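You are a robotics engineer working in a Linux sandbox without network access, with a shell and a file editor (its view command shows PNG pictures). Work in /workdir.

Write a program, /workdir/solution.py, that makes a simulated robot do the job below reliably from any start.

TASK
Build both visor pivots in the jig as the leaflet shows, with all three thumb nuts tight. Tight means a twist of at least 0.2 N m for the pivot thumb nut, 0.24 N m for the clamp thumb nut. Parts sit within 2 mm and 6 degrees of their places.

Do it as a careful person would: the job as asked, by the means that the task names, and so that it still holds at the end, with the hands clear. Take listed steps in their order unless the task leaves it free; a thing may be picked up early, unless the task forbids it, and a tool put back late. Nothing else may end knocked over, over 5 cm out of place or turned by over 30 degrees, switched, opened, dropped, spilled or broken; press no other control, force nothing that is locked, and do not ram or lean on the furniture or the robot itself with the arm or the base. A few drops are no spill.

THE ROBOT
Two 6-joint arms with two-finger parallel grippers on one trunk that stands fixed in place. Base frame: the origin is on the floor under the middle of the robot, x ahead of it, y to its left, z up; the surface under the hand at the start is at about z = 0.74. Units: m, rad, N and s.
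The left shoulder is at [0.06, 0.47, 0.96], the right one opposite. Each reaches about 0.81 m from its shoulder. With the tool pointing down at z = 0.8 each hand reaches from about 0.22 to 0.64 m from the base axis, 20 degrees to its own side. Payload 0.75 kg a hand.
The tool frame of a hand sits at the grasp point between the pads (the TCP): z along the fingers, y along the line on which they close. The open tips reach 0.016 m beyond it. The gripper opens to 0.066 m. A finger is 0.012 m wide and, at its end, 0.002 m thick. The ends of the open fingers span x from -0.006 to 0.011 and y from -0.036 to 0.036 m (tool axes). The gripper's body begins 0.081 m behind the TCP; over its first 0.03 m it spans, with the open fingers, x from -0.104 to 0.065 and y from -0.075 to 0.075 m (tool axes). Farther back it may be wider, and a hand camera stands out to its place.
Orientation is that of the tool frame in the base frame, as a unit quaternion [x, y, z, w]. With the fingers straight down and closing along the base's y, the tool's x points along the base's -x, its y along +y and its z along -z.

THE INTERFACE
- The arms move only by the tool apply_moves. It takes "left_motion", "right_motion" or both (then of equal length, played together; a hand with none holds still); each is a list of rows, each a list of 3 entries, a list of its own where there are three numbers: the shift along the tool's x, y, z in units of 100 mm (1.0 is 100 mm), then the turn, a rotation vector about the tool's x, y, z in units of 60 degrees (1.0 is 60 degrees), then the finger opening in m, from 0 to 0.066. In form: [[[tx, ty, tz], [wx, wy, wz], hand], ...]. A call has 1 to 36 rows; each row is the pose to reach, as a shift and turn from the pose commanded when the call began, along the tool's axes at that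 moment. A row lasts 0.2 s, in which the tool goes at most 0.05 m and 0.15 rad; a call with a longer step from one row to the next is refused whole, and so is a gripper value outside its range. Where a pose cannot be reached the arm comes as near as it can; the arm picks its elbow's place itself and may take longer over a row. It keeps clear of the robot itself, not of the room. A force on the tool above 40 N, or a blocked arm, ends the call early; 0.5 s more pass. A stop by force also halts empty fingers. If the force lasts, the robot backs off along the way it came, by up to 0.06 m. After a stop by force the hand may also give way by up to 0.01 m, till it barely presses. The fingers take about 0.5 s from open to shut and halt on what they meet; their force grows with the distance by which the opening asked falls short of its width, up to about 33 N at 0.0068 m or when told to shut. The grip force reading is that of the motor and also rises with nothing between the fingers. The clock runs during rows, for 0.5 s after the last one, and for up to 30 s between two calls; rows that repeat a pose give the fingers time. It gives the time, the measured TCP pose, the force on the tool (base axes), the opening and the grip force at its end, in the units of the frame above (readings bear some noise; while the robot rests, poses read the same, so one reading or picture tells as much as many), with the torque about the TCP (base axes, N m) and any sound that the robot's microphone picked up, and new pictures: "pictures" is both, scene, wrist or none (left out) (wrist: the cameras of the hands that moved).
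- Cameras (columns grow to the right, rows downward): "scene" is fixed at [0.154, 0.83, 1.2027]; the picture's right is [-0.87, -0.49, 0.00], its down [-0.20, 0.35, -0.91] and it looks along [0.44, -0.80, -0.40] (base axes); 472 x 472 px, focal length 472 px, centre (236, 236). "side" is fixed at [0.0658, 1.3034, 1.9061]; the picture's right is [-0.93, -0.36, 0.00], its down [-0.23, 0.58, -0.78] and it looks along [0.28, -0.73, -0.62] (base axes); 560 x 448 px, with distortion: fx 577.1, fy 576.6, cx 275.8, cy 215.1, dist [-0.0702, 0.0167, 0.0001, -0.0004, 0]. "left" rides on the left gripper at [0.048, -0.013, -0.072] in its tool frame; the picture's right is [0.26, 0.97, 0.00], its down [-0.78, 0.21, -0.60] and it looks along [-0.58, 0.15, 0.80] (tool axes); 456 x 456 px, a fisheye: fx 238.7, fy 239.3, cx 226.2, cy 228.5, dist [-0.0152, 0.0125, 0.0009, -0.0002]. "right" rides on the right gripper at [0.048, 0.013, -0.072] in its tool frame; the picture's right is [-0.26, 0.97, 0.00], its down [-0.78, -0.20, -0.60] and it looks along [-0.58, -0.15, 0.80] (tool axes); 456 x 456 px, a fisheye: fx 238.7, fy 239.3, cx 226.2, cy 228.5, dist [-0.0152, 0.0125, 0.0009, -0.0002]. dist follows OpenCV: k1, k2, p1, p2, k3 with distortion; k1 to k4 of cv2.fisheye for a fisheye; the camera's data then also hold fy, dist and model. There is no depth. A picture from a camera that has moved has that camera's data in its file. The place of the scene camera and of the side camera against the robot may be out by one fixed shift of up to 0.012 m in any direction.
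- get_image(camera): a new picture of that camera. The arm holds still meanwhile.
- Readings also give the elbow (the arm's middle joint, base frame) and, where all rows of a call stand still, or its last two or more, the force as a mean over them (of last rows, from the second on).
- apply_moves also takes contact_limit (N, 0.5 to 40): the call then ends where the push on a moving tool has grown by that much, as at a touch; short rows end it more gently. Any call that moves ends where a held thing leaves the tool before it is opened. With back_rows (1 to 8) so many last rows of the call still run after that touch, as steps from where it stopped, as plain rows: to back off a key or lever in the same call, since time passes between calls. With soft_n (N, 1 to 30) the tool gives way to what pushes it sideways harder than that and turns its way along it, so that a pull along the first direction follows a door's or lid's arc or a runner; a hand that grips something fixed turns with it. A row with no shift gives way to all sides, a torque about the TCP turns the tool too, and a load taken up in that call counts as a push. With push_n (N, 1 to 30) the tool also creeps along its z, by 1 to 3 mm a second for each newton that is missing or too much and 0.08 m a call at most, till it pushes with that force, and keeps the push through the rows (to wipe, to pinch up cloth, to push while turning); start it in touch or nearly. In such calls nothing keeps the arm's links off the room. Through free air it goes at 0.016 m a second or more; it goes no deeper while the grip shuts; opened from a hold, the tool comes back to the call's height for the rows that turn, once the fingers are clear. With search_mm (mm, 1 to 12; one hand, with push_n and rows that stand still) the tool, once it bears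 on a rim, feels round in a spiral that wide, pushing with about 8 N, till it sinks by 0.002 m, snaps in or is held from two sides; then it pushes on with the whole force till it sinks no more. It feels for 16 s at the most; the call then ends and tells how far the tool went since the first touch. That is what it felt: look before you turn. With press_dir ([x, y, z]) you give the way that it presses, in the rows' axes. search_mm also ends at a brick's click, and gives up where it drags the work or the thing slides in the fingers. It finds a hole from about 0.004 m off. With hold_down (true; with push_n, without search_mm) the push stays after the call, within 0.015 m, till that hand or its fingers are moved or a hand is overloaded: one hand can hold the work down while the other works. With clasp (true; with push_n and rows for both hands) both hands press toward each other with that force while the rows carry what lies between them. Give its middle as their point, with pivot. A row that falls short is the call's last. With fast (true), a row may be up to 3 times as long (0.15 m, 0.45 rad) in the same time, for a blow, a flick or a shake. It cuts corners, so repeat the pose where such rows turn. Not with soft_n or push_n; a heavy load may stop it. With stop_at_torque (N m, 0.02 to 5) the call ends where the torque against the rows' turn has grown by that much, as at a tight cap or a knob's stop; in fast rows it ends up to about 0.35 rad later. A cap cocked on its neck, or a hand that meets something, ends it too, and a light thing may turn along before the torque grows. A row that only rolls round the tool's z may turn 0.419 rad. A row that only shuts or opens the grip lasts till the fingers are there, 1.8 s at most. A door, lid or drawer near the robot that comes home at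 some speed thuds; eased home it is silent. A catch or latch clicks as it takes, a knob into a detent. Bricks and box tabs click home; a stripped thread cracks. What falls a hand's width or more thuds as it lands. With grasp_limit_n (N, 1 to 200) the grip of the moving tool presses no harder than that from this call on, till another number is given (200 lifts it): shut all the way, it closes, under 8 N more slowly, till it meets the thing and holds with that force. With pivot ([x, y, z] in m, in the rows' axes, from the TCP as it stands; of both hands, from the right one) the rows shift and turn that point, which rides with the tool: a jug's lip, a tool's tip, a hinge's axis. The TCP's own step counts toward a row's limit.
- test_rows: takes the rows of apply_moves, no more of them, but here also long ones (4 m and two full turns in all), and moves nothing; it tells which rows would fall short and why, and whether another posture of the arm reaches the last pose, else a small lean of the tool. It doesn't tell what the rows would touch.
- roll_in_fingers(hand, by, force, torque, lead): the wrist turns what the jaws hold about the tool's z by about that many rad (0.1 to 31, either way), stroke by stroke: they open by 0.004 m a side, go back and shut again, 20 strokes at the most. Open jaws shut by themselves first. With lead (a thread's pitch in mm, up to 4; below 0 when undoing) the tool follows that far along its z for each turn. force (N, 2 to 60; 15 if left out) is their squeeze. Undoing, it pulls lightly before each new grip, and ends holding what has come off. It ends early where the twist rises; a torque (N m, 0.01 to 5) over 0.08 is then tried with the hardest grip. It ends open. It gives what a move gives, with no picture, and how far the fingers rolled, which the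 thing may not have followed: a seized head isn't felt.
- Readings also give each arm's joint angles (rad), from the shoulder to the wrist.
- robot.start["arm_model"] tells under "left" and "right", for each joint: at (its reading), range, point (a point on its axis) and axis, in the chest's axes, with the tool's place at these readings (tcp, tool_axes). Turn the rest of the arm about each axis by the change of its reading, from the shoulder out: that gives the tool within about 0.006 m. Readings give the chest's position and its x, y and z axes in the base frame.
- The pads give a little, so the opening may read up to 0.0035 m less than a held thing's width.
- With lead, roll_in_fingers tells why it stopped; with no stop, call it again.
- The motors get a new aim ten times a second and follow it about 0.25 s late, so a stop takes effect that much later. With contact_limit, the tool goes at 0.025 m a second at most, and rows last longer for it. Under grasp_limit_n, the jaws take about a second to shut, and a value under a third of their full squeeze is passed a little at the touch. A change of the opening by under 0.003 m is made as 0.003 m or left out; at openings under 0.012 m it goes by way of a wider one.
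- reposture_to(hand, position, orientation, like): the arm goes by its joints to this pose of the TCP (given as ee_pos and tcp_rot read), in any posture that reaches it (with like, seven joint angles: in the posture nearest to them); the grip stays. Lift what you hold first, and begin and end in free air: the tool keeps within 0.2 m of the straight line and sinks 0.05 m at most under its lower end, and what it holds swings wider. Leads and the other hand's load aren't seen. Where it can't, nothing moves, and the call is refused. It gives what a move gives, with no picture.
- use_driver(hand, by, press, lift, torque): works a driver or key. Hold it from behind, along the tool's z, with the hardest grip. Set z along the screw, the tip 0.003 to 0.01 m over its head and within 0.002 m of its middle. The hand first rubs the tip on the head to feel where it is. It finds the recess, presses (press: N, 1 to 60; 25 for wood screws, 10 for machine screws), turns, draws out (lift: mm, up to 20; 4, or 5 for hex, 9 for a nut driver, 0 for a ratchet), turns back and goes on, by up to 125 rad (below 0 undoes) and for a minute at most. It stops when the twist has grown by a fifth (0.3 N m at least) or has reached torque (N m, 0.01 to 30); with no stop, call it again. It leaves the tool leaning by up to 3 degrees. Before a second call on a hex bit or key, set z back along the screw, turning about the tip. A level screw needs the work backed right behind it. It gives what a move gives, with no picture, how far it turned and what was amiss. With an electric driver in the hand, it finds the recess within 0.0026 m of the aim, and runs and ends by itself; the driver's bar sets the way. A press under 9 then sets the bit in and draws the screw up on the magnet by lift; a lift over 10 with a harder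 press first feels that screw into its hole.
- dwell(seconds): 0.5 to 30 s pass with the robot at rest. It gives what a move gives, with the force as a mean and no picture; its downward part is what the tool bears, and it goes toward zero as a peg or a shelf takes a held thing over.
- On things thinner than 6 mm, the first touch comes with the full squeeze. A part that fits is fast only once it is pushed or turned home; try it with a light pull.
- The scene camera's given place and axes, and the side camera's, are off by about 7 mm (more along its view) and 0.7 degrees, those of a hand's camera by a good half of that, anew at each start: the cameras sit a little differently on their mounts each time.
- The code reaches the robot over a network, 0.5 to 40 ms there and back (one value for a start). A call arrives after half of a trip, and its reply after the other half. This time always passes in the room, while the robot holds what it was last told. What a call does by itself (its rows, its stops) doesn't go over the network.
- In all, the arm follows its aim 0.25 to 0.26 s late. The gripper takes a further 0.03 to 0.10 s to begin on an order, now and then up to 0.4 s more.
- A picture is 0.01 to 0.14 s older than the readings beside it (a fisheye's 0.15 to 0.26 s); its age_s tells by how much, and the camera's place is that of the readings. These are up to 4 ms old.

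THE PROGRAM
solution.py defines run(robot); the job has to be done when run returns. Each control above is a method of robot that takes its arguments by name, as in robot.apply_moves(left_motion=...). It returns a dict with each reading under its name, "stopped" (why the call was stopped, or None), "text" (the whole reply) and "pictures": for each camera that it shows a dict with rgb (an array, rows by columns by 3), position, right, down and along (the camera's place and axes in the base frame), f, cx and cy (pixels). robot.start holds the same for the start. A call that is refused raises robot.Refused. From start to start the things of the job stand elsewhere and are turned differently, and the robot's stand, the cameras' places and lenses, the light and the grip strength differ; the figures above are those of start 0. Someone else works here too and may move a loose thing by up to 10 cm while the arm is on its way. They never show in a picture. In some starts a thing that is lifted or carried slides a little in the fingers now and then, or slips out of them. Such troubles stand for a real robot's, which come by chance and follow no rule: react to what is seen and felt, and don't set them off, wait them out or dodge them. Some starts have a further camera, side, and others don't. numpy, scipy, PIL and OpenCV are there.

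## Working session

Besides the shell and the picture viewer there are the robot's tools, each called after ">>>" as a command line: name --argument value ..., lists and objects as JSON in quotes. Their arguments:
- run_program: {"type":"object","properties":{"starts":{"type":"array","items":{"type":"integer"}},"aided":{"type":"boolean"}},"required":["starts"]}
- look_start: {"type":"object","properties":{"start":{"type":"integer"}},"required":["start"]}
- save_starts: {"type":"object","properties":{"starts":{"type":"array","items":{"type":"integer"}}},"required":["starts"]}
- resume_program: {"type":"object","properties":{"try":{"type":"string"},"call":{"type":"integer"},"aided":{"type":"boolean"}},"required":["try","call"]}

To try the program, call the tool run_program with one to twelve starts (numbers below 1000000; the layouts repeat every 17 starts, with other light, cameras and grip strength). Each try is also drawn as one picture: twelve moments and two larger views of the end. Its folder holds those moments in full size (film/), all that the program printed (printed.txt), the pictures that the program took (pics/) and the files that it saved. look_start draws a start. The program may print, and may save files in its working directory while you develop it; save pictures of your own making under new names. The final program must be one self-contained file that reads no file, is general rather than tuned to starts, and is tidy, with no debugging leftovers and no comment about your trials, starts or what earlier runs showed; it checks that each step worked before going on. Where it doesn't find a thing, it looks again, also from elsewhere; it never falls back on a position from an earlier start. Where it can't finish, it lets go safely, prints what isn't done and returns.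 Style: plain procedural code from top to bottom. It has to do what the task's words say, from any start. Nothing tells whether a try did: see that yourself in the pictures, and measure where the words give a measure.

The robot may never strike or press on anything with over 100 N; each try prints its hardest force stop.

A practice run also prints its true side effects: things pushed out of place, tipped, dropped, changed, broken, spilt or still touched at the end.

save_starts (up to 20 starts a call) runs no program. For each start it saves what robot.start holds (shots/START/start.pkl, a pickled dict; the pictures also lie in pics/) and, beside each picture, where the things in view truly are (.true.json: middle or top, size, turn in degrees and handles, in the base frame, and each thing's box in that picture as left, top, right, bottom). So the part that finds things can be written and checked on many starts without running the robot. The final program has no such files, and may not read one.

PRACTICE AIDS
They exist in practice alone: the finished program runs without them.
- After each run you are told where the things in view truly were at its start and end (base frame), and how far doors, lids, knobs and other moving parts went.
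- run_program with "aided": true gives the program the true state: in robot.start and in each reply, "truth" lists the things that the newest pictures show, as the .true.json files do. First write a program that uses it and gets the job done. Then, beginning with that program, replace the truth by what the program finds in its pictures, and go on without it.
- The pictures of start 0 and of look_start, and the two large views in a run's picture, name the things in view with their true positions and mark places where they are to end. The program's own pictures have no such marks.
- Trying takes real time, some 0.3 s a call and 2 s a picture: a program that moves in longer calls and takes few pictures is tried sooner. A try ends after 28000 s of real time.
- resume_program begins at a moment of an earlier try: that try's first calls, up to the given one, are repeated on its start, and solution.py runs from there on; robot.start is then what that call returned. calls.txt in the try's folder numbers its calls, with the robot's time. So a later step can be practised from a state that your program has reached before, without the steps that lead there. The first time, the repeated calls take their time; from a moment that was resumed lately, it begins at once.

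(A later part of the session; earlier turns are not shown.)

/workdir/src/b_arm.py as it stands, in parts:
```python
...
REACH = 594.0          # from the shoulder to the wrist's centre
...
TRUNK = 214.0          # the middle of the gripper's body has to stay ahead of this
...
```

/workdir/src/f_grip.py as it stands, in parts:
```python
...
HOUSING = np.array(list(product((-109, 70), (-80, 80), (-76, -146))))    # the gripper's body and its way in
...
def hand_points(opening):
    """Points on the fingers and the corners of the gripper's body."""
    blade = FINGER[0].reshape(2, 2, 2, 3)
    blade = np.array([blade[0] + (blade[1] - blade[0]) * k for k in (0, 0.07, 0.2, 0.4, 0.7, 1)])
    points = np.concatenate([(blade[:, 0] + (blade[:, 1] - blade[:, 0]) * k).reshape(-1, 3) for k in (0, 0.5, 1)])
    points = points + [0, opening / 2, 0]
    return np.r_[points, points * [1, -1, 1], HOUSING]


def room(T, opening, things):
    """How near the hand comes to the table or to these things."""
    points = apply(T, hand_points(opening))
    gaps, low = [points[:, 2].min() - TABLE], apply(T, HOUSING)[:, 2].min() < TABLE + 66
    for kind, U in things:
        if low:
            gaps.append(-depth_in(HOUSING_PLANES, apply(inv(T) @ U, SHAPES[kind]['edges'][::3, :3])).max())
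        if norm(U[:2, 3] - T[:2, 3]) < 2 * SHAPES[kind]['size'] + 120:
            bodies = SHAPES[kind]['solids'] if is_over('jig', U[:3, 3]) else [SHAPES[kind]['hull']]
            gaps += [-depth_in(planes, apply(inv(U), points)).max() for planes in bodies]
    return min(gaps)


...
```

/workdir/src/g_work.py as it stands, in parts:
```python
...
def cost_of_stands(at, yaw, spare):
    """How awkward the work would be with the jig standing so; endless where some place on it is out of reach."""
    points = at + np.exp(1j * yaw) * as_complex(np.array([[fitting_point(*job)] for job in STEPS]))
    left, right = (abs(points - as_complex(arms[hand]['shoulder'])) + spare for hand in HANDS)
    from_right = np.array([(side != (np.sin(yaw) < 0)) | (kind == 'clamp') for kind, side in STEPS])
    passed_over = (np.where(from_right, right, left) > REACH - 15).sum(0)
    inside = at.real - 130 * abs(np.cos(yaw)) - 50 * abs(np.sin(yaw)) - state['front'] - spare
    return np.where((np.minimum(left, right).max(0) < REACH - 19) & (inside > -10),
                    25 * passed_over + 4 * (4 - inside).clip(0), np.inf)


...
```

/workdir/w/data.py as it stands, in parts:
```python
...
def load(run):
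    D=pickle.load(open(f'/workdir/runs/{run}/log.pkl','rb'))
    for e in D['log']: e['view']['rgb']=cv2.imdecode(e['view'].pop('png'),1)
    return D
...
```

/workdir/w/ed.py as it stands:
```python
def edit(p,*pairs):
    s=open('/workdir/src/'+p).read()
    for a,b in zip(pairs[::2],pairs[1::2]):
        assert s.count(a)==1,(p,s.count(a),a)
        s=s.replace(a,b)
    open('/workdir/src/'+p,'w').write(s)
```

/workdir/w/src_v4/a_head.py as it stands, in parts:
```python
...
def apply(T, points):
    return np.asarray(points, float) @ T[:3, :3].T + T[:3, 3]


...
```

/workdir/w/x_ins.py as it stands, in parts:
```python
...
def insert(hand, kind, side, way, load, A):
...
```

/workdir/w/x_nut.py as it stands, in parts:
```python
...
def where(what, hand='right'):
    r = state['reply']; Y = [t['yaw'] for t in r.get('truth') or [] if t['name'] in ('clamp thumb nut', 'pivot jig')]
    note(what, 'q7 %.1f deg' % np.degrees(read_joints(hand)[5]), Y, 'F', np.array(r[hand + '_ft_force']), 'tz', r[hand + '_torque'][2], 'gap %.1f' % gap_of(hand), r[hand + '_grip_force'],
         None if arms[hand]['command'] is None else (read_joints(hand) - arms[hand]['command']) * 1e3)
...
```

```bash
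cd /workdir; cat src/c_cam.py; ls w runs; cat w/t_plan.py w/resume.py w/x_push.py
```

```text
# ---------------------------------------------------------------- shapes

def circle(x, y, radius, count=20):
    angles = (np.arange(count) + 0.5) * 2 * np.pi / count
    return np.c_[np.cos(angles), np.sin(angles)] * radius / np.cos(np.pi / count) + [x, y]


def box(x0, x1, y0, y1):
    return np.array([[x1, y1], [x0, y1], [x0, y0], [x1, y0]], float)


def rounded(corners, radius):
    corners, points = np.array(corners, float), []
    for before, corner, after in zip(np.roll(corners, 1, 0), corners, np.roll(corners, -1, 0)):
        a, b = unit(corner - before), unit(after - corner)
        bend = np.arccos(a @ b)
        centre = corner - a * radius * np.tan(bend / 2) + radius * np.array([-a[1], a[0]])
        angles = np.arctan2(-a[0], a[1]) + bend * np.linspace(0, 1, 5)
        points += list(centre + radius * np.c_[np.cos(angles), np.sin(angles)])
    return np.array(points)


def solid(corners):
    """A convex body as its planes: rows (n, d) with n.p + d <= 0 inside."""
    return np.unique(ConvexHull(corners).equations.round(5), axis=0)


def depth_in(planes, points):
    """How far points lie inside a convex body (below zero: outside)."""
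    return -(points @ planes[:, :3].T + planes[:, 3]).max(-1)


def blocked(planes, points, eye):
    """Which of the sight lines from points to the eye pass through a convex body."""
    room = -(points @ planes[:, :3].T + planes[:, 3] + 0.15)
    rate = (eye - points) @ planes[:, :3].T
    t = room / np.where(abs(rate) < 1e-9, 1e-9, rate)
    return np.where(rate < 0, t, 0).max(1).clip(0) < np.where(rate >= 0, t, 1).min(1).clip(None, 1)


def prism(outline, bottom, top, weights=(1, 1, 0.5), tint=(0, 0, 0)):
    """An upright convex body, the weights of its top, upright and bottom edges, and the colour that sets it off."""
    return outline, bottom, top, weights, tint


def shape(prisms, holes=(), spacing=1.5, **facts):
    """A thing made of prisms, with holes (x, y, radius) through the first.

    Each point on its edges is a row: place, tangent, the normals of its two faces, weight, whether it shows only
    on the outline, and tint."""
    corners = [np.r_[np.c_[o, np.full(len(o), z0)], np.c_[o, np.full(len(o), z1)]] for o, z0, z1, _, _ in prisms]
    solids, up, rows = [solid(c) for c in corners], np.array([0, 0, 1.0]), []
    for outline, z0, z1, weights, tint in prisms:
        ring = np.c_[outline, np.zeros(len(outline))]
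        sides = np.roll(ring, -1, 0) - ring
        outward = np.cross(unit(sides), up)
        for j, (corner, side) in enumerate(zip(ring, sides)):
            count = max(1, round(norm(side) / spacing))
            for k in (np.arange(count) + 0.5) / count:
                rows.append(np.r_[corner + side * k + up * z1, unit(side), outward[j], up, weights[0], 0, tint])
                rows.append(np.r_[corner + side * k + up * z0, unit(side), outward[j], -up, weights[2], 0, tint])
            for z in np.arange(z0 + 1, z1, spacing):
                rows.append(np.r_[corner + up * z, up, outward[j], outward[j - 1], weights[1],
                                  outward[j] @ outward[j - 1] > 0.75, tint])
    rows = np.array([row for row in rows if row[12] > 0])
    for planes in solids:
        for sign in (0.3, -0.3):
            rows = rows[depth_in(planes, rows[:, :3] + sign * unit(rows[:, 6:9] - rows[:, 9:12])) < 0.15]
    for x, y, radius in holes:
        for rim in circle(0, 0, 1, 14):
            rim = unit(np.r_[rim, 0])
            for z, face in ((prisms[0][2], up), (prisms[0][1], -up)):
                rows = np.r_[rows, [np.r_[[x, y, z] + rim * radius, np.cross(rim, up), face, face, 1.5, np.zeros(4)]]]
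    corners = np.concatenate(corners)
    return dict(facts, solids=solids, edges=rows, corners=corners, hull=solid(corners), height=prisms[0][2],
                middle=(corners.min(0) + corners.max(0)) / 2 * [1, 1, 0] + up * prisms[0][2] / 2,
                size=norm(np.ptp(corners[:, :2], axis=0)) / 2 / (1.414 if facts.get('round') else 1))


def joined(things):
    """One rigid shape made of several (kind, pose, weight)."""
    edges, solids = [], []
    for kind, T, weight in things:
        rows = SHAPES[kind]['edges'].copy()
        rows[:, 12] *= weight
        rows[:, :12] = (rows[:, :12].reshape(-1, 3) @ T[:3, :3].T).reshape(-1, 12)
        rows[:, :3] += T[:3, 3]
        edges.append(rows)
        solids += [planes @ inv(T) for planes in SHAPES[kind]['solids']]
    return dict(edges=np.concatenate(edges), solids=solids)


def post(x, y, radius, bottom, top, weights=(1, 1, 0.5), tint=(0, 0, 0)):
    return prism(circle(x, y, radius, 12), bottom, top, weights, tint)


LIGHT, DARK, BRASS = (1, 1, 1), (-1, -1, -1), (1, 0.5, -1.5)
RED, ORANGE, YELLOW, TEAL, BLUE = (2, -1, -1), (2, 0, -2), (1, 1, -2), (-2, 1, 1), (-2, 0, 2)
DECK = 19.0            # height of the jig's top
DOWELS = (37, -21, 2.8), (98, 2, 2.3)
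PINS = (30, -16, 2.95), (50, -16, 1.9), (32, 2, 1.9), (47, 16, 2.4)
BODY = rounded([(60, 25), (-24, 28), (-24, -28), (60, -25)], 8)
SHAPES = dict(
    jig=shape([prism(box(-130, 130, -49.7, 49.7), 3, DECK, (1, 1, 0.3)), post(0, 0, 3.8, DECK, 43, (0.7, 0.7, 0.3))]
              + [post(x * side, y * side, radius, DECK, DECK + 6, (0.6, 0.6, 0.3), BRASS)
                 for x, y, radius in DOWELS for side in (1, -1)], spacing=3),
    plate=shape([prism(BODY, 0, 8, (1, 1, 1), DARK), prism(rounded(box(-44, -18, -10, 10), 3), 0, 8, tint=DARK),
                 post(0, 0, 6, 8, 17.5, (1, 0, 0), LIGHT), post(0, 0, 3, 17.5, 37, (0.7, 0.6, 0), LIGHT),
                 post(-17, 21, 3.4, 8, 18, (0.2, 0.2, 0), DARK), post(56, 0, 3.4, 8, 18, (0.1, 0.2, 0), DARK),
                 post(56, 0, 2, 18, 24, (0.6, 0.2, 0), LIGHT), prism(box(23, 34.5, 23.5, 25.6), 8, 12, (0, 0, 0))]
                + [post(x, y, radius, 8, 16, (1, 0, 0), LIGHT) for x, y, radius in PINS], spacing=2),
    clamp=shape([prism(circle(0, 0, 15.4, 48), 0, 16, tint=YELLOW)], [(0, 0, 4.5)], round=True),
    pawl=shape([prism(np.array([(6.7, 5.9), (-20.4, 5.9), (-33.3, 2), (-33.3, -2), (-20.4, -5.9), (6.7, -5.9)]), 0, 9,
                      tint=ORANGE)], [(0, 0, 2.86)], spacing=1.2),
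    buffer=shape([prism(circle(0, 0, 6.25, 28), 0, 9, tint=BLUE)], [(0, 0, 2.4)], round=True),
    catch=shape([prism(box(-8, 48, -6, 6), 0, 9, tint=RED), prism(box(36, 48, -6, 6), 9, 16, tint=RED)],
                [(0, 0, 3.2), (20, 0, 2.3)]),
    wheel=shape([prism(circle(0, 0, 17.8, 54), 0, 9)], [(0, 0, 6.35)], round=True),
    cover=shape([prism(BODY, 0, 8, tint=TEAL)], [(0, 0, 3.5), (56, 0, 2.35)], spacing=2),
    nut=shape([prism(circle(0, 0, 12.2, 44), 0, 11)], [(0, 0, 3.4)], round=True),
    board=shape([prism(box(-125, 125, -120, 120), 0, 8)], spacing=5))

# One finger, on the side of +y with its pad at y = 0: the blade and its root.
FINGER = [np.array([(x, y, z) for z, xs, ys in levels for x in xs for y in ys]) for levels in (
    [(TIP, (-0.7, 9), (0, 2.5)), (-38, (-20, 20), (5, 26))],
    [(-36, (-19, 20), (4, 28)), (-50, (-24, 29), (5, 42)), (-75, (-45, 20), (5, 60))])]


def fingertips():
    """The edges of the wide open fingers that stand out against the table."""
    rows, toward = [], np.array([0.5, 0, -0.87])
    for side in (1, -1):
        for a, b, out, count in (((9, 2.5, TIP), (14.3, 13.2, -10), (0.2, 0.2, 0.1), 20),
                                 ((9, 0, TIP), (-0.7, 0, TIP), (0, -0.2, 0), 12),
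                                 ((-0.7, 0, TIP), (-9.8, 2.5, -10), (0, -0.2, 0), 20)):
            a, b = (np.add(end, [0, OPEN / 2, 0]) * [1, side, 1] for end in (a, b))
            out = np.multiply(out, [1, side, 1])
            rows += [np.r_[a + (b - a) * k, unit(b - a), out + toward, out - toward, 1, 0, DARK]
                     for k in np.linspace(0.15, 0.9, count)]
    return dict(edges=np.array(rows), solids=[])


SHAPES['fingers'] = fingertips()


# ---------------------------------------------------------------- cameras

def picture_pose(picture):
    T = shift(*1000 * np.array(picture['position']))
    T[:3, :3] = Rotation.from_matrix(np.transpose([picture['right'], picture['down'], picture['along']])).as_matrix()
    return T


def take_view(hand):
    """The picture of this hand in the last reply, with all that is needed to place it."""
    if state['reply']['stopped'] or hand not in (state['reply'].get('pictures') or ()):
        set_fingers(hand, arms[hand]['opening'], pictures='wrist')
    picture = state['reply']['pictures'][hand]
    lens = picture['f'], picture.get('fy', picture['f']), picture['cx'], picture['cy'], np.array(picture['dist'])
    return dict(hand=hand, rgb=np.array(picture['rgb']), lens=lens, q=read_joints(hand), gap=gap_of(hand))


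def look_from(hand, goal):
    travel(hand, goal, rest=1, pictures='wrist')
    return take_view(hand)


def mount(hand, errors=None):
    errors = arms[hand]['errors'] if errors is None else errors
    return shift(*errors[6:9]) @ arms[hand]['mount'] @ turn(*errors[9:])


def view_tool(view):
    """Where the tool was. A view without joint angles is taken in the tool's own frame."""
    return np.eye(4) if view['q'] is None else forward(view['hand'], view['q'] + arms[view['hand']]['errors'][:6])


def camera(view):
    return view_tool(view) @ mount(view['hand'])


def project(view, points):
    """Pixels of points that are given in the camera's frame."""
    fx, fy, cx, cy, k = view['lens']
    r = np.maximum(np.hypot(points[..., 0], points[..., 1]), 1e-9)
    angle = np.arctan2(r, points[..., 2])
    scale = angle * np.polyval([k[3], k[2], k[1], k[0], 1], np.minimum(angle, 1.4) ** 2) / r
    return np.stack([fx * points[..., 0] * scale + cx, fy * points[..., 1] * scale + cy], -1)


def rays(view, pixels):
    """Directions, in the camera's frame, in which pixels look."""
    fx, fy, cx, cy, k = view['lens']
    xy = (np.asarray(pixels, float) - [cx, cy]) / [fx, fy]
    bent = angle = np.maximum(norm(xy), 1e-9)
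    for _ in range(4):
        angle = bent / np.polyval([k[3], k[2], k[1], k[0], 1], angle ** 2)
    return np.concatenate([xy * (np.sin(angle) / bent)[..., None], np.cos(angle)[..., None]], -1)


def prepare(view):
    """Adds to a view which of its pixels see past the hand, and the strength and direction of its edges."""
    if 'free' in view:
        return view
    rows, columns = view['rgb'].shape[:2]
    pixels = np.stack(np.meshgrid(np.arange(0.5, columns, 2), np.arange(0.5, rows, 2)), -1)
    M = mount(view['hand'])
    far = apply(M, 200 * rays(view, pixels.reshape(-1, 2)))
    hidden = (far[:, 2] < M[2, 3] + 35) | (norm(pixels - view['lens'][2:4]).ravel() > 250)
    for side in (1, -1):
        for piece in FINGER:
            hidden |= blocked(solid((piece + [0, view['gap'] / 2, 0]) * [1, side, 1]), far, M[:3, 3])
    hidden = np.pad(hidden.reshape(pixels.shape[:2])[1:-1, 1:-1], 1, constant_values=True).astype(np.uint8)
    hidden = cv2.resize(hidden, (columns, rows), interpolation=cv2.INTER_NEAREST)
    view['free'] = cv2.dilate(hidden, cv2.getStructuringElement(cv2.MORPH_ELLIPSE, (7, 7))) == 0
    view['sharp'] = cv2.GaussianBlur(view['rgb'].astype(np.float32), (0, 0), 0.6)
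    view['grain'] = edge_grain(view['sharp']) * view['free'][..., None]
    return view


def edge_grain(image):
    """For each pixel, (cos, sin) of twice the direction across its edge, as long as the edge is clear (0 to 1)."""
    image = cv2.GaussianBlur(image, (0, 0), 0.7)
    level = cv2.GaussianBlur(image.mean(2), (0, 0), 3)[..., None] + 25
    gx, gy = (cv2.Sobel(image, -1, *d) / 8 / level for d in ((1, 0), (0, 1)))
    grain = np.dstack([(gx * gx - gy * gy).sum(2), (2 * gx * gy).sum(2)])
    return grain / (norm(grain)[..., None] + 0.04 ** 2)


def sample(image, pixels, how=cv2.INTER_LINEAR):
    pixels = pixels.astype(np.float32)
    return cv2.remap(image, pixels[..., 0], pixels[..., 1], how)


def is_free(view, pixels):
    rows, columns = view['free'].shape
    return view['free'][pixels[..., 1].clip(0, rows - 1).astype(int), pixels[..., 0].clip(0, columns - 1).astype(int)]


# ---------------------------------------------------------------- fitting shapes to pictures

def visible_edges(kind, T, view, others=(), C=None):
    """The rows of a shape's edges that a view shows, each tint turned into the fall in colour across its edge:
    from the thing to what lies behind it, or from a top to the darker wall under it."""
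    C = camera(view) if C is None else C
    eye, rows = apply(inv(T), C[:3, 3]), SHAPES[kind]['edges']
    first, second = (((eye - rows[:, :3]) * rows[:, k:k + 3]).sum(1) > 0 for k in (6, 9))
    one, two = ((np.cross(rows[:, 3:6], rows[:, :3] - eye) * rows[:, k:k + 3]).sum(1, keepdims=True) for k in (6, 9))
    fall = np.where((first != second)[:, None], np.sign(one + two) * rows[:, 14:],
                    np.sign(one - two) * (rows[:, 11:12] > 0.9))
    rows = np.c_[rows[:, :14], fall][np.where(rows[:, 13] > 0, first != second, first | second)]
    for other, U in [(kind, T)] * (len(SHAPES[kind]['solids']) > 1) + list(others):
        points, eye = apply(inv(U) @ T, rows[:, :3]), apply(inv(U), C[:3, 3])
        rows = rows[~np.any([blocked(planes, points, eye) for planes in SHAPES[other]['solids']], 0)]
    return rows


def in_picture(rows, view, U):
    """Pixels of edge points and the directions across their edges; U is the shape's pose to the camera."""
    pixels = project(view, apply(U, rows[:, :3]))
    along = unit(project(view, apply(U, rows[:, :3] + 0.1 * rows[:, 3:6])) - pixels)
    return pixels, np.c_[along[:, 1], -along[:, 0]]


def slide(kind, poses, view, radius, others=(), blur=1.0, level=True):
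    """Slides each pose over the picture to where its edges match best: at its own height if level, else by turning
    it about the camera. Gives (score, pose), the best first."""
    grain = cv2.GaussianBlur(prepare(view)['grain'], (0, 0), blur)
    line = np.arange(-radius, radius + 0.1, max(1.0, blur))
    offsets = np.stack(np.meshgrid(line, line), -1).reshape(-1, 2)
    C, found = camera(view), []
    for T in poses:
        rows = visible_edges(kind, T, view, others, C)
        if len(rows) < 8:
            continue
        pixels, n = in_picture(rows, view, inv(C) @ T)
        wanted = np.c_[n[:, 0] ** 2 - n[:, 1] ** 2, 2 * n[:, 0] * n[:, 1]] * rows[:, 12:13]
        scores = np.einsum('pok,pk->o', sample(grain, pixels[:, None] + offsets), wanted) / rows[:, 12].sum()
        middle = np.median(pixels, 0).clip(0, view['free'].shape[::-1])
        a, b = rays(view, [middle, middle + offsets[scores.argmax()]])
        if level:
            a, b = np.array([a, b]) @ C[:3, :3].T
            drop = apply(T, rows[:, :3])[:, 2].mean() - C[2, 3]
            found.append((scores.max(), shift(*(b / b[2] - a / a[2]) * drop) @ T))
        else:
            found.append((scores.max(), C @ turn(*np.cross(a, b)) @ inv(C) @ T))
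    return sorted(found, key=lambda pair: -pair[0])


def find_edges(rows, view, U, reach):
    """For each edge point: its direction across, the pixel of the edge found within reach, and how clear that is."""
    pixels, n = in_picture(rows, view, U)
    line = np.arange(-reach - 1, reach + 1.01, 0.25)
    across = pixels[:, None] + line[:, None] * n[:, None]
    colours = sum(sample(view['sharp'], across + k * n[:, None, ::-1] * [1, -1], cv2.INTER_CUBIC) for k in (-0.6, 0.6))
    rise = (colours[:, 4:] - colours[:, :-4]) / (colours.mean((1, 2), keepdims=True) + 50)
    strength = norm(rise) * np.where((rise * rows[:, None, 14:]).sum(2) > 0, 0.35, 1)
    line, middle = line[3:-3], strength[:, 1:-1]
    merit = np.sqrt(middle) * (middle >= strength[:, 2:]) * (middle >= strength[:, :-2])
    merit = merit * np.exp(-0.5 * (line / reach) ** 2)
    best, each = merit.argmax(1), np.arange(len(rows))
    a, b, c = (strength[each, best + k] for k in range(3))
    found = pixels + n * (line[best] + 0.25 * (0.5 * (a - c) / np.minimum(a - 2 * b + c, -1e-9)).clip(-1, 1))[:, None]
    free = is_free(view, pixels)
    return n, found, (merit.max(1) > 0) * free * b * b / (b * b + 0.045 ** 2), free


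def fit(kind, T, views, spread, others=(), prior=None, reaches=(3, 2, 2, 1.5)):
    """Fits a shape's pose to the edges in views. spread: how far the pose may lie from prior, along its own axes.
    Each view after the first may be shifted a little against it.

    Gives the pose, a score from 0 to 1, the share of its edges in sight, and the information on the pose."""
    prior = T if prior is None else prior
    cameras = [camera(prepare(view)) for view in views]
    shifts = np.zeros((len(views), 3))
    firmness = np.diag(1 / np.square(np.r_[spread, [0.001] * 3, [0.8] * (3 * len(views) - 3)]))
    for reach in reaches:
        matches = []
        for k, (view, C) in enumerate(zip(views, cameras)):
            rows = visible_edges(kind, T, view, others, C)
            if len(rows):
                matches.append((k, view, rows) + find_edges(rows, view, inv(C) @ T @ shift(*shifts[k]), reach))
        for _ in range(3):
            information, pull, sums = 0 * firmness, np.zeros(len(firmness)), np.full(3, 1e-6)
            for k, view, rows, n, found, clear, free in matches:
                U = inv(cameras[k]) @ T @ shift(*shifts[k])
                pixels = project(view, apply(U, rows[:, :3]))
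                miss = ((found - pixels) * n).sum(1)
                G = 100 * ((project(view, apply(U, rows[:, :3] + 0.01 * np.eye(3)[:, None])) - pixels) * n).sum(2).T
                J = np.c_[G, np.cross(rows[:, :3], G), np.kron(np.eye(len(views))[k], G)]
                weight = rows[:, 12] * clear / (1 + (miss / (0.35 * reach)) ** 2) ** 2
                information += J.T @ (J * weight[:, None])
                pull += J.T @ (weight * miss)
                sums += rows[:, 12] @ np.c_[clear * np.exp(-miss ** 2), free, np.ones(len(rows))]
            d = np.linalg.solve(information + firmness, pull - firmness @ np.r_[unstep(inv(prior) @ T), shifts.ravel()])
            T, shifts = T @ step(d[:6]), shifts + d[6:].reshape(-1, 3)
    return dict(pose=T, score=sums[0] / max(sums[1], 15), seen=sums[1] / sums[2], information=information[:6, :6])
runs:
002_start0
003_start0
003_start1
004_start16
004_start6
005_start16
006_start16
007_start0
007_start1
008_start19
008_start20
008_start21
008_start22
008_start24
008_start25
008_start26
008_start27
008_start29
008_start30
008_start31
008_start32
009_start1
009_start22
010_start1
010_start22
011_start1
012_start1
012_start22
013_start1
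013_start22
014_start1
015_start1
016_start1
017_start34
017_start35
017_start36
017_start37
017_start39
017_start40
018_start41
018_start42
018_start43
018_start44
018_start45
018_start48
018_start50
018_start51
018_start52
018_start54
018_start55
018_start57
019_start55
020_start55

w:
_snap.py
a.png
an1.py
an2.py
b.png
ba1.py
base.py
cal1.py
cam.py
data.py
dbg.py
dims1.py
dims2.py
dims3.py
dims4.py
dims5.py
dims6.py
dims7.py
ed.py
edge0.py
fing.pkl
in.pkl
jigfit.pkl
kin.py
leaf.py
lint.py
look.py
mont.py
o1.txt
o2.txt
platefit.pkl
resume.py
runs
show.py
sr.py
src_v1
src_v2
src_v3
src_v3b
src_v4
t_abs.py
t_b.py
t_bias.py
t_cal.py
t_col.py
t_cover.py
t_crop.py
t_drag.py
t_drift.py
t_exam.py
t_find.py
t_fing.py
t_fing2.py
t_floor.py
t_full.py
t_grey.py
t_in.py
t_in2.py
t_jump.py
t_lag.py
t_land.py
t_lay.py
t_lev.py
t_log.py
t_moves.py
t_ov.py
t_part.py
t_pawl.py
t_peck.py
t_pl2.py
t_plan.py
t_res.py
t_side.py
t_stair.py
t_tap.py
t_top.py
t_truth.py
t_tw.py
t_work.py
t_x.py
t_z.py
t_zoom.py
tab.py
w
x_data.py
x_ins.py
x_nut.py
x_pull.py
x_push.py
x_stair.py
z2.py
z3.py
z4.py
zoom.py
import sys,time;sys.path.insert(0,'w')
from data import *
import os;os.chdir('/tmp')
g=lib(*sorted(glob.glob('/workdir/src/[a-z]_*.py')),'/workdir/src/dev.py');G=type('G',(),g);g['note']=lambda *a:None
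for r in sys.argv[1:] or RUNS:
    D,th=calibrated(g,r);G.state.update(things=th,built=[]);G.TRUTH.clear()
    for t in truths(D):G.TRUTH[t['name'],round(t['centre'][1],2)]=t
    G.state['loose']=G.true_parts();t0=time.time()
    P=[];j0=G.show(th['jig'])
    try:
        for k in range(8):
            p=G.next_move()
            if not p: break
            if p[0] is G.pull_jig:
                P.append(p[1][0]+'%d,%d'%tuple(p[2][:2]));th['jig']=G.shift(*p[2])@th['jig']
            else:
                P.append(p[1][0]+' PUSH end%d %.2f lean%.2f'%(p[2],p[3],max(G.tilt_of(T@G.DOWN) for T in G.push_path(*p[1:]))));th['jig']=G.swung(p[2],p[3])
    except Exception as e: print(r,e,P);continue
    print('%2d'%(int(r.split('start')[1])%17),'front',G.state['front'],j0[[0,1,3]].round(),P,G.show(th['jig'])[[0,1,3]].round(),'in',round(G.apply(th['jig'],G.SHAPES['jig']['corners'])[:,0].min()-G.state['front']),'%.1fs'%(time.time()-t0))
    if os.environ.get('Q'): continue
    lev=lambda x:740+8*any(G.is_over(h,x) for h in G.HANDS)
    for p in G.state['loose']:
        c=G.apply(p['pose'],G.SHAPES[p['kind']]['corners'])
        if max(lev(x) for x in c)>741: p['pose'][2,3]=748
    o=[]
    for kind,side in G.STEPS:
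        place=G.apply(th['jig'],G.fitting_point(kind,side));other=G.apply(th['jig'],G.fitting_point(kind,1-side))
        part=min((p for p in G.state['loose'] if p['kind']==kind),key=lambda p:(other-place)[1]*G.middle_of(p)[1]);s=kind[:3]+':'
        for k in range(3):
            pl=G.plan_fitting(part,side)
            if pl: s+=pl[0][0].upper();break
            t0=time.time();pl=G.plan_move(part,G.fitters(kind,side))
            if not pl: s+='NONE';break
            s+=pl[0][0]+'%d'%np.degrees(G.tilt_of(pl[1]@G.DOWN))+('(%ds)'%(time.time()-t0) if time.time()-t0>3 else '');T=pl[3]@G.inv(pl[1]);part['pose']=G.flat(*T[:2,3],lev(T[:3,3]),G.yaw_of(T))
        o.append(s);G.state['loose']=[p for p in G.state['loose'] if p is not part]
    print('    ',*o,flush=True)
"""python w/resume.py RUN extra.py : builds a solution.py that restores arms/state from a run and then runs extra's run()"""
import sys,pickle,base64,glob,subprocess
D=pickle.load(open(f'runs/{sys.argv[1]}/log.pkl','rb'))
snap=D['snaps'][int(sys.argv[3])] if len(sys.argv)>3 else pickle.dumps((D['arms'],D['state']))
import os
if os.environ.get('CAL'):
    a,s=pickle.loads(snap);er,th,fr=pickle.load(open(f'runs/{sys.argv[1]}/cal.pkl','rb'))
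    for h in er:a[h].update(er[h])
    s['things'].update(left=th['left'],right=th['right']);snap=pickle.dumps((a,s))
open('w/_snap.py','w').write('''
import pickle, base64
def restore(robot):
    a, s = pickle.loads(base64.b64decode(%r))
    arms.update(a); state.update(s); state.update(robot=robot, reply=robot.start)
    for h in HANDS: arms[h]['command'] = None
''' % base64.b64encode(snap)+open(sys.argv[2]).read())
subprocess.run(['python','build.py','dev']+sorted(glob.glob('src/[a-z]_*.py'))+['w/_snap.py'])
def xpull(hand,d,Fh,Fz):
    use(hand)
    stud = apply(state['things']['jig'], [0, 0, 32])
    out = unit((stud - arms[hand]['shoulder']) * [1, 1, 0])
    d = d[0]*out+d[1]*np.cross([0,0,1],out)
    line = d * np.sign(d @ out)
    for lean in np.arange(0, 1.0, 0.04):
        G = turn(z=np.arctan2(line[1], line[0])) @ turn(y=-lean) @ turn(z=np.pi / 2) @ DOWN @ shift(-4, 0, 5 - TIP)
        if all(reachable(hand, shift(*stud + d * k) @ G, REACH - 12) for k in (0, 1)):
            break
    arms[hand]['opening'] = opening = 28
    look_at_jig(hand, shift(*stud) @ G @ shift(z=-45))
    stud = apply(state['things']['jig'], [0, 0, 30 + 5 * lean])
    note('pull', hand, stud, d, lean, Fh, Fz)
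    settle_at(hand, shift(*stud) @ G, 2.5)
    set_fingers(hand, 0, grasp_limit_n=200)
    start=tool(hand); off=arms[hand]['errors'][:6]; q=read_joints(hand); q0=q.copy(); L=norm(d)
    for s in np.r_[0,np.linspace(0,L,7)]:
        goal=shift(*unit(d)*s)@start
        q=inverse(hand,goal,q+off)-off; J=forward(hand,q+off,True)[1][:3]
        qq=q+GIVE*((Fh*unit(d)+[0,0,Fz])@J)
        lag=lags(hand,q); run_=inverse(hand,shift(*unit(d)*5)@goal,q+off)-off-q
        ok=play(hand,[qq-np.where(run_>0,*lag)]*2)
        note('  s',round(s),'moved along',round((tool(hand)-start)[:3,3]@unit(d),1),(tool(hand)-start)[:3,3],'F',np.array(state['reply'][hand+'_ft_force']),'lag',(read_joints(hand)-q)*1e3, round(gap_of(hand),1))
        if not ok: break
    bear(hand, [tool(hand)], None)
    state['things']['jig'] = shift(*(tool(hand) - start)[:2, 3]) @ state['things']['jig']
    let_go(hand, opening)
    x,y=state['things']['jig'][:2,3]
    find_jig([overview(hand,x-30-40*k,y+50*k,0) for k in (-1,1)])
    note('JIG',show(state['things']['jig']))
def run(robot):
    restore(robot)
    hand='right'
    state['things']['jig']=flat(425.1,-71.5,739.2,np.radians(-170.9))
    xpull(hand,(60,0),16,6)
    xpull(hand,(-50,0),16,6)
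    xpull(hand,(40,8),18,9)
    xpull(hand,(-50,-10),12,9)
    for ang in (-0.5,):
        use(hand); arms[hand]['opening']=OPEN
        look_at_jig(hand, raised(hand, push_path(hand,1,ang)[0], TABLE+80))
        set_fingers(hand,0,grasp_limit_n=200)
        path=push_path(hand,1,ang)
        settle_at(hand,path[0],2.5)
        move(hand,shift(*unit((path[1]-path[0])[:3,3])*2)@path[1],pace=8)
        ok=move(hand,*path[2:-1],pace=6,force=13*unit((path[1]-path[0])[:3,3])+[0,0,4])
        note('   pushed', ok, pose_gap(path[-2], tool(hand))[:3], np.array(state['reply'][hand + '_ft_force']))
        move(hand, shift(*(path[-1] - path[-2])[:2, 3], 4) @ tool(hand)); draw_back(hand)
        state['things']['jig'] = swung(1, ang)
        x,y=state['things']['jig'][:2,3]
        find_jig([overview(hand,x-30-40*k,y+50*k,0) for k in (-1,1)])
    note('JIG',show(state['things']['jig']))
```

```bash
cd /workdir; export OMP_NUM_THREADS=1 OPENBLAS_NUM_THREADS=1; cat w/data.py w/ed.py; python - <<'E'
import sys;sys.path.insert(0,'w')
from ed import edit
edit('src/f_grip.py','''    """Points on the fingers and the corners of the gripper's body."""''','''    """Points on the fingers."""''',
'''    return np.r_[points, points * [1, -1, 1], HOUSING]''','''    return np.r_[points, points * [1, -1, 1]]''',
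'''    points = apply(T, hand_points(opening))
''','''    points = apply(T, np.r_[hand_points(opening), HOUSING])
''')
E
time python w/t_plan.py 2>&1 | cut -c1-260
```

```text
import pickle,cv2,numpy as np,glob,sys
sys.path.insert(0,'/workdir/w')
from mont import mont
def load(run):
    D=pickle.load(open(f'/workdir/runs/{run}/log.pkl','rb'))
    for e in D['log']: e['view']['rgb']=cv2.imdecode(e['view'].pop('png'),1)
    return D
def lib(*files):
    g={'note':print,'keep':lambda *a,**k:None};files=files or sorted(glob.glob('/workdir/src/[a-z]_*.py'))
    for f in files: exec(compile(open(f).read(),f,'exec'),g)
    return g
np.set_printoptions(suppress=True,precision=1,linewidth=220)
NAMES={'pivot jig':'jig','back plate':'plate','ratchet wheel':'wheel','pawl':'pawl','buffer':'buffer','release catch':'catch','pivot cover':'cover','pivot thumb nut':'nut','clamp thumb nut':'clamp'}
def draw(g,view,items,s=3,crop=True,pad=14,gam=.7,size=None,dots=True):
    U=[]
    for kind,T in items:
        rows=g['visible_edges'](kind,T,view,[i for i in items if i[1] is not T]);u=g['project'](view,g['apply'](g['inv'](g['camera'](view))@T,rows[:,:3]));U.append(u)
    u=np.concatenate(U) if U else np.zeros((0,2))
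    a,b=(np.maximum(U[0].min(0)-pad,0).astype(int),np.minimum(U[0].max(0)+pad,455).astype(int)) if crop else (np.zeros(2,int),np.array([456,456]))
    if (b-a).min()<5: a,b=np.zeros(2,int),np.array([456,456])
    if size: s=size/(b-a).max()
    im=cv2.resize(view['rgb'][a[1]:b[1],a[0]:b[0],::-1],None,fx=s,fy=s,interpolation=cv2.INTER_CUBIC);im=((im/255.)**gam*255).astype(np.uint8)
    fr=g['is_free'](g['prepare'](view),u)
    for p,f in zip((u-a+.5)*s-.5,fr) if dots else (): cv2.circle(im,(int(round(p[0])),int(round(p[1]))),1 if s>3.5 else 0,(255,0,255) if f else (0,255,0),-1)
    return im
def setup(g,D):
    g['state'].clear();g['arms'].clear()
    for h in ('left','right'): g['set_up_arm'](h,D['start'])
def truths(D):
    T={}
    for L in [D['start'].get('truth')]+[e['truth'] for e in D['log']]:
        for t in L or []:
            if not any(n==t['name'] and np.linalg.norm(np.array(c)-t['centre'])<.01 for n,c in T): T[t['name'],tuple(t['centre'])]=t
    return list(T.values())
def calibrated(g,r):
    D=load(r);setup(g,D);er,th,fr=pickle.load(open(f'/workdir/runs/{r}/cal.pkl','rb'));g['state']['front']=fr
    for h in er:g['arms'][h].update(er[h])
    return D,th
RUNS=[r.split('/')[-1] for r in sorted(glob.glob('/workdir/runs/00[78]_*'))]
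def edit(p,*pairs):
    s=open('/workdir/src/'+p).read()
    for a,b in zip(pairs[::2],pairs[1::2]):
        assert s.count(a)==1,(p,s.count(a),a)
        s=s.replace(a,b)
    open('/workdir/src/'+p,'w').write(s)
 0 front 282.5 [509.  -8. 156.] ['r-58,-60', 'r PUSH end1 -0.90 lean0.34', 'l-39,45', 'r-57,-43'] [400. -27. 105.] in 37 4.2s
     pla:L pla:R cla:R paw:r7R paw:l7L buf:L buf:R cat:R cat:L whe:L whe:R cov:r0R cov:L nut:L nut:R
 1 front 237.5 [474. -47. 135.] ['l-37,46', 'r-37,-46'] [399. -47. 135.] in 35 2.5s
     pla:L pla:R cla:R paw:R paw:L buf:L buf:R cat:R cat:L whe:L whe:R cov:R cov:L nut:l14L nut:R
 2 front 235.0 [483. 206.  24.] [] [483. 206.  24.] in 109 0.8s
     pla:L pla:r0L cla:r7L paw:r0L paw:L buf:L buf:r0L cat:r0L cat:L whe:L whe:r0L cov:r7L cov:L nut:L nut:r0L
 3 front 235.0 [549.  -5.   1.] ['l-34,33', 'l-111,108'] [402. 137.   1.] in 37 2.3s
     pla:L pla:r0L cla:r0L paw:r0L paw:L buf:L buf:r0L cat:L cat:r0L whe:L whe:r0L cov:r0L cov:L nut:L nut:r0L
 4 front 287.5 [517.  36. 167.] ['r-69,-47', 'r PUSH end1 -0.90 lean0.50', 'r-87,-63'] [398. -27. 116.] in 10 3.3s
     pla:L pla:R cla:R paw:R paw:L buf:L buf:R cat:R cat:L whe:L whe:R cov:R cov:NONE nut:L nut:R
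 5 front 230.0 [533. -35.  96.] ['r-73,-40', 'l-55,46'] [405. -29.  96.] in 113 2.5s
     pla:L pla:R cla:R paw:R paw:L buf:L buf:R cat:R cat:L whe:L whe:R cov:R cov:L nut:L nut:R
 7 front 235.0 [459. 111. 149.] ['l-21,11', 'l-15,8', 'l17,-16', 'r-69,-65', 'r PUSH end-1 -0.90 lean0.58'] [319.  15.  98.] in 17 5.1s
     pla:L pla:R cla:R paw:R paw:L buf:L buf:R cat:R cat:L whe:L whe:R cov:R cov:L nut:L nut:R
 8 front 292.5 [512.  -0.  90.] ['r-50,-32', 'l-29,37', 'r-22,-28'] [409. -23.  90.] in 67 3.0s
     pla:L pla:R cla:R paw:R paw:L buf:l7L buf:R cat:R cat:L whe:L whe:R cov:R cov:l22L nut:L nut:R
 9 front 242.5 [459. 124.  55.] [] [459. 124.  55.] in 101 0.8s
     pla:L pla:r0L cla:r0L paw:r0L paw:L buf:L buf:r0L cat:r0L cat:L whe:L whe:r0L cov:r0L cov:L nut:L nut:r0L
10 front 245.0 [422.  70. 176.] ['l-34,63'] [388. 134. 176.] in 9 1.7s
     pla:L pla:r0L cla:r29L paw:l0L paw:r0L buf:L buf:r0L cat:r0L cat:L whe:L whe:r0L cov:r0L cov:L nut:L nut:r0L
12 front 245.0 [ 425. -136.  174.] ['r-13,-12'] [ 411. -148.  174.] in 32 1.7s
     pla:l0R pla:R cla:R paw:l0R paw:R buf:l0R buf:R cat:R cat:l0R whe:l0R whe:R cov:R cov:l0R nut:l0R nut:R
13 front 202.5 [423.  92. 158.] ['l-41,43'] [381. 135. 158.] in 39 1.7s
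     pla:L pla:r0L cla:r0L paw:r0L paw:L buf:L buf:r0L cat:r0L cat:L whe:L whe:r0L cov:r0L cov:L nut:L nut:r0L
14 front 242.5 [476. 122. 119.] ['l-64,53'] [411. 176. 119.] in 62 1.7s
     pla:L pla:r0L cla:r0L paw:r0L paw:L buf:L buf:r0L cat:r0L cat:l0L whe:L whe:r0L cov:r0L cov:L nut:L nut:r0L
15 front 237.5 [487.  27.   4.] ['l-91,94'] [396. 122.   4.] in 25 1.7s
     pla:L pla:r0L cla:r0L paw:r0L paw:L buf:L buf:r0L cat:L cat:r0L whe:L whe:r0L cov:r0L cov:L nut:L nut:r0LTraceback (most recent call last):
  File "<stdin>", line 3, in <module>
  File "/workdir/w/ed.py", line 2, in edit
    s=open('/workdir/src/'+p).read()
      ~~~~^^^^^^^^^^^^^^^^^^^
FileNotFoundError: [Errno 2] No such file or directory: '/workdir/src/src/f_grip.py'

real	2m33.616s
user	2m30.299s
sys	0m1.419s
```

```bash
cd /workdir; export OMP_NUM_THREADS=1 OPENBLAS_NUM_THREADS=1; python - <<'E'
import sys;sys.path.insert(0,'w')
from ed import edit
edit('f_grip.py','''    """Points on the fingers and the corners of the gripper's body."""''','''    """Points on the fingers."""''',
'''    return np.r_[points, points * [1, -1, 1], HOUSING]''','''    return np.r_[points, points * [1, -1, 1]]''',
'''    points = apply(T, hand_points(opening))
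''','''    points = apply(T, np.r_[hand_points(opening), HOUSING])
''')
edit('g_work.py','''    return np.where((np.minimum(left, right).max(0) < REACH - 19) & (inside > -10),
                    25 * passed_over + 4 * (4 - inside).clip(0), np.inf)''','''    in_reach = (np.minimum(left, right).max(0) < REACH - 19) & (points.real.min(0) > TRUNK + 62 + spare)
    return np.where(in_reach & (inside > -10), 25 * passed_over + 4 * (4 - inside).clip(0), np.inf)''')
E
time Q=1 python w/t_plan.py 2>&1 | cut -c1-260; python w/dbg.py 018_start44 250 330 | cut -c1-220 | head -70
```

```text
 0 front 282.5 [509.  -8. 156.] ['r-58,-60', 'r PUSH end1 -0.90 lean0.34', 'l-39,45', 'r-57,-43'] [400. -27. 105.] in 37 4.0s
 1 front 237.5 [474. -47. 135.] ['l-37,46', 'r-37,-46'] [399. -47. 135.] in 35 2.4s
 2 front 235.0 [483. 206.  24.] [] [483. 206.  24.] in 109 0.7s
 3 front 235.0 [549.  -5.   1.] ['l-34,33', 'l-111,108'] [402. 137.   1.] in 37 2.2s
 4 front 287.5 [517.  36. 167.] ['r-69,-47', 'r PUSH end1 -0.90 lean0.50', 'r-87,-63'] [398. -27. 116.] in 10 2.9s
 5 front 230.0 [533. -35.  96.] ['r-73,-40', 'l-55,46'] [405. -29.  96.] in 113 2.4s
 7 front 235.0 [459. 111. 149.] ['l-21,11', 'l-15,8', 'l17,-16', 'r-69,-65', 'r PUSH end-1 -0.90 lean0.58'] [319.  15.  98.] in 17 4.9s
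 8 front 292.5 [512.  -0.  90.] ['r-50,-32', 'l-29,37', 'r-22,-28'] [409. -23.  90.] in 67 3.3s
 9 front 242.5 [459. 124.  55.] [] [459. 124.  55.] in 101 0.8s
10 front 245.0 [422.  70. 176.] ['l-34,63'] [388. 134. 176.] in 9 1.7s
12 front 245.0 [ 425. -136.  174.] ['r-13,-12'] [ 411. -148.  174.] in 32 1.7s
13 front 202.5 [423.  92. 158.] ['l-9,15', 'l-12,12', 'l-9,15'] [392. 136. 158.] in 50 3.1s
14 front 242.5 [476. 122. 119.] ['l-64,53'] [411. 176. 119.] in 62 1.4s
15 front 237.5 [487.  27.   4.] ['l-91,94'] [396. 122.   4.] in 25 1.6s
250 placed clamp [-0.1 0.3 0.5 -7.7 -3.4 0] 0.73 {w .75}
250 TRUE clamp 0 [0 0 0 0 0 -21] 0
250 510s ===== ('pawl', 1)
252 518s examine pawl [321.2 320.9 746.1 167.5 89.9] [745.8 89.9] False 0.83
252 518s lay aside left pawl grip [-13.3 14.8 2 90 90] to [343.3 289.7 760.4 -90 45.8]
255 take left pawl [-0.5 -0.1 -0.9 -0.1 0.1 -11.9] 0.86
259 > apply_moves ['stopped in row 12 (left hand): the force on the tool passed its limit at 40 N (the readings ar {i .83}
261 > apply_moves ['stopped in row 6 (left hand): the force on the tool passed its limit at 40 N (the readings are
261 536s MISHAP the left arm is stopped on its way
288 jig at [382.5 117.5 740 172.2 0]
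288 587s ===== ('pawl', 1) {w[1.1 1.6 0.9 | -2 0 1] .76}
291 placed pawl [-0.1 0.1 3.1 -0.8 -1.9 -127.8] 0.25 {w .78}
293 610s examine pawl [344.9 219.5 740 180 0] [740.2 0.7] True 0.86
297 take left pawl [0.5 0.9 0 0 0 1.8] 0.77
304 hover [0.6 3 18.5 -4 -3.7 1.6] {i .69} {i .69} {w[0.3 -0.3 1.1 | -1 0 0] .77}
305 poise [-0.7 -0.1] 2.8 [2.5 3.4 2.8 0.1 0.2 2] Fz 3.5
306 poise [-0.9 -0.1] 0.8 [2.9 5.3 6.4 1.1 -1.9 1.4] Fz 1.2
307 poise [0.3 0.1] 2.9 [1.1 5.4 1.3 2.3 0.7 3.2] Fz 2.7
308 sunk [-0.3 1 -3.4] Fz 2.4
309 p8.0 aim[0 0] miss[-0.1 0.2 -3.3] tilt[5 6] Fz2.8 {i .71} {w .77}
310 home [-0.2 0.3 0.3 6 7.7 -7.3] F [-2.4 2.5 4.3]
314 placed pawl [-0.4 0.1 1.8 8.9 -7.9 23.2] 0.82 {w .74}
314 TRUE pawl 1 [-0.1 0.1 0 0 0 0.7] 180
314 648s ===== ('pawl', 0)
317 656s examine pawl [372.6 -186.1 748 101.2 0] [747.7 1.1] True 0.8
317 656s lay aside right pawl grip [2 0 19.3 0 0] to [277 -52.6 760.3 75 0]
320 take right pawl [0.4 -1.2 0 -0.1 0 -10.7] 0.72
329 678s examine pawl [277.2 -54.5 740 75.4 0] [739.8 1.3] True 0.83 {i .73}
real	0m35.914s
user	0m34.645s
sys	0m1.215s
```

```bash
cd /workdir; export OMP_NUM_THREADS=1 OPENBLAS_NUM_THREADS=1; python - <<'E'
import sys;sys.path.insert(0,'w')
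from ed import edit
edit('g_work.py','TRUNK + 62 + spare','TRUNK + 46 + spare')
E
grep -n "examine\|lay aside\|MISHAP" runs/018_start44/dbg.txt | tail -22 | cut -c1-200; grep -n "examine nut\|lay aside.*nut\|MISHAP" runs/018_start54/dbg.txt | cut -c1-200; python - <<'E'
import sys;sys.path.insert(0,'w')
import pickle
for r in ('44','54'):
    D=pickle.load(open(f'runs/018_start{r}/log.pkl','rb'));print(sorted(D['snaps']))
E
```

```text
482:[644 1299s] examine cover [471.3 279.8 740.    0.5   0. ] [741.3   0.2] True 0.9
504:[673 1360s] examine nut [573.8 559.3 741.7 -89.5   7.9] [740.3   7.9] False 0.69
505:[673 1360s] lay aside left nut grip [ 2.8  2.8 19.3 45.   0. ] to [517.  547.4 768.3  75.    0. ]
509:[687 1389s] examine nut [515.3 542.6 748.   -0.    0. ] [748.7   6.7] True 0.69
606:[801 1583s] examine nut [ 314.1 -194.6  746.3  -89.4   31. ] [745.1  31. ] False 0.64
607:[801 1583s] lay aside right nut grip [ -0.   -2.   21.2 -90.    7.5] to [276.  -58.5 762.2 -90.    7.5]
617:[819 1611s] examine nut [ 314.1 -194.6  746.7  -88.6   33.2] [745.2  33.2] False 0.62
618:[819 1611s] lay aside right nut grip [ -0.   -2.2  19.7 -90.    7.5] to [276.  -58.7 760.7 -90.    7.5]
621:[823 1621s] MISHAP the right arm is stopped on its way
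636:[855 1700s] examine nut [ 314.4 -194.6  746.8  -88.9   34. ] [746.1  34. ] False 0.65
637:[855 1700s] lay aside right nut grip [ -0.   -2.2  19.7 -90.    7.5] to [276.  -58.7 760.7 -90.    7.5]
640:[859 1710s] MISHAP the right arm is stopped on its way
655:[891 1786s] examine nut [ 314.3 -194.4  746.3  -62.7   30.9] [745.8  30.9] False 0.63
656:[891 1786s] lay aside right nut grip [  -0.5   -2.    21.2 -105.     7.5] to [277.8 -57.5 762.2 -30.    7.5]
666:[909 1814s] examine nut [ 313.9 -194.5  746.3  -88.8   30.9] [744.8  30.9] False 0.6
667:[909 1814s] lay aside right nut grip [  0.6  -2.2  19.7 -75.    7.5] to [276.6 -58.6 760.7 -75.    7.5]
677:[927 1842s] examine nut [ 314.1 -194.5  746.6  -89.1   32.9] [744.9  32.9] False 0.62
678:[927 1842s] lay aside right nut grip [ -0.   -2.2  19.7 -90.    7.5] to [276.  -58.7 760.7 -90.    7.5]
681:[931 1852s] MISHAP the right arm is stopped on its way
696:[963 1930s] examine nut [ 313.9 -194.8  746.6  -88.4   32.9] [746.1  32.9] False 0.64
697:[963 1930s] lay aside right nut grip [ -0.   -2.2  19.7 -90.    7.5] to [276.  -58.7 760.7 -90.    7.5]
700:[967 1940s] MISHAP the right arm is stopped on its way
275:[368 736s] MISHAP the buffer does not sit in its place
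486:[619 1220s] examine nut [ 383.7 -287.6  748.   149.2    0. ] [746.2   6.4] True 0.65
487:[619 1220s] lay aside right nut grip [ 4.   0.  19.3  0.   0. ] to [285.  -54.  760.3   0.    0. ]
494:[636 1253s] examine nut [279.4 -53.9 740.    0.    0. ] [737.1   3. ] True 0.7
572:[737 1428s] examine nut [438.7 224.2 747.8   0.6  34. ] [747.4  34. ] False 0.64
573:[737 1428s] lay aside left nut grip [  -2.    -3.5   19.3 -120.     0. ] to [ 439.   254.6  768.3 -120.     0. ]
580:[750 1451s] examine nut [428.2 235.9 753.9  27.7  29. ] [745.5  29. ] False 0.67
581:[750 1451s] lay aside left nut grip [  -2.8   -2.8   19.3 -135.     0. ] to [ 422.2  255.2  768.3 -135.     0. ]
586:[763 1479s] examine nut [425.1 255.6 748.    0.    0. ] [747.7   4.2] True 0.65
699:[894 1684s] MISHAP the nut does not sit in its place
[42, 81, 122, 250, 288, 314, 352, 396, 402, 439, 480, 503, 529, 576, 619, 668, 798, 849, 885, 957]
[38, 98, 119, 235, 256, 298, 338, 389, 395, 420, 464, 512, 544, 573, 616, 734, 915]
```

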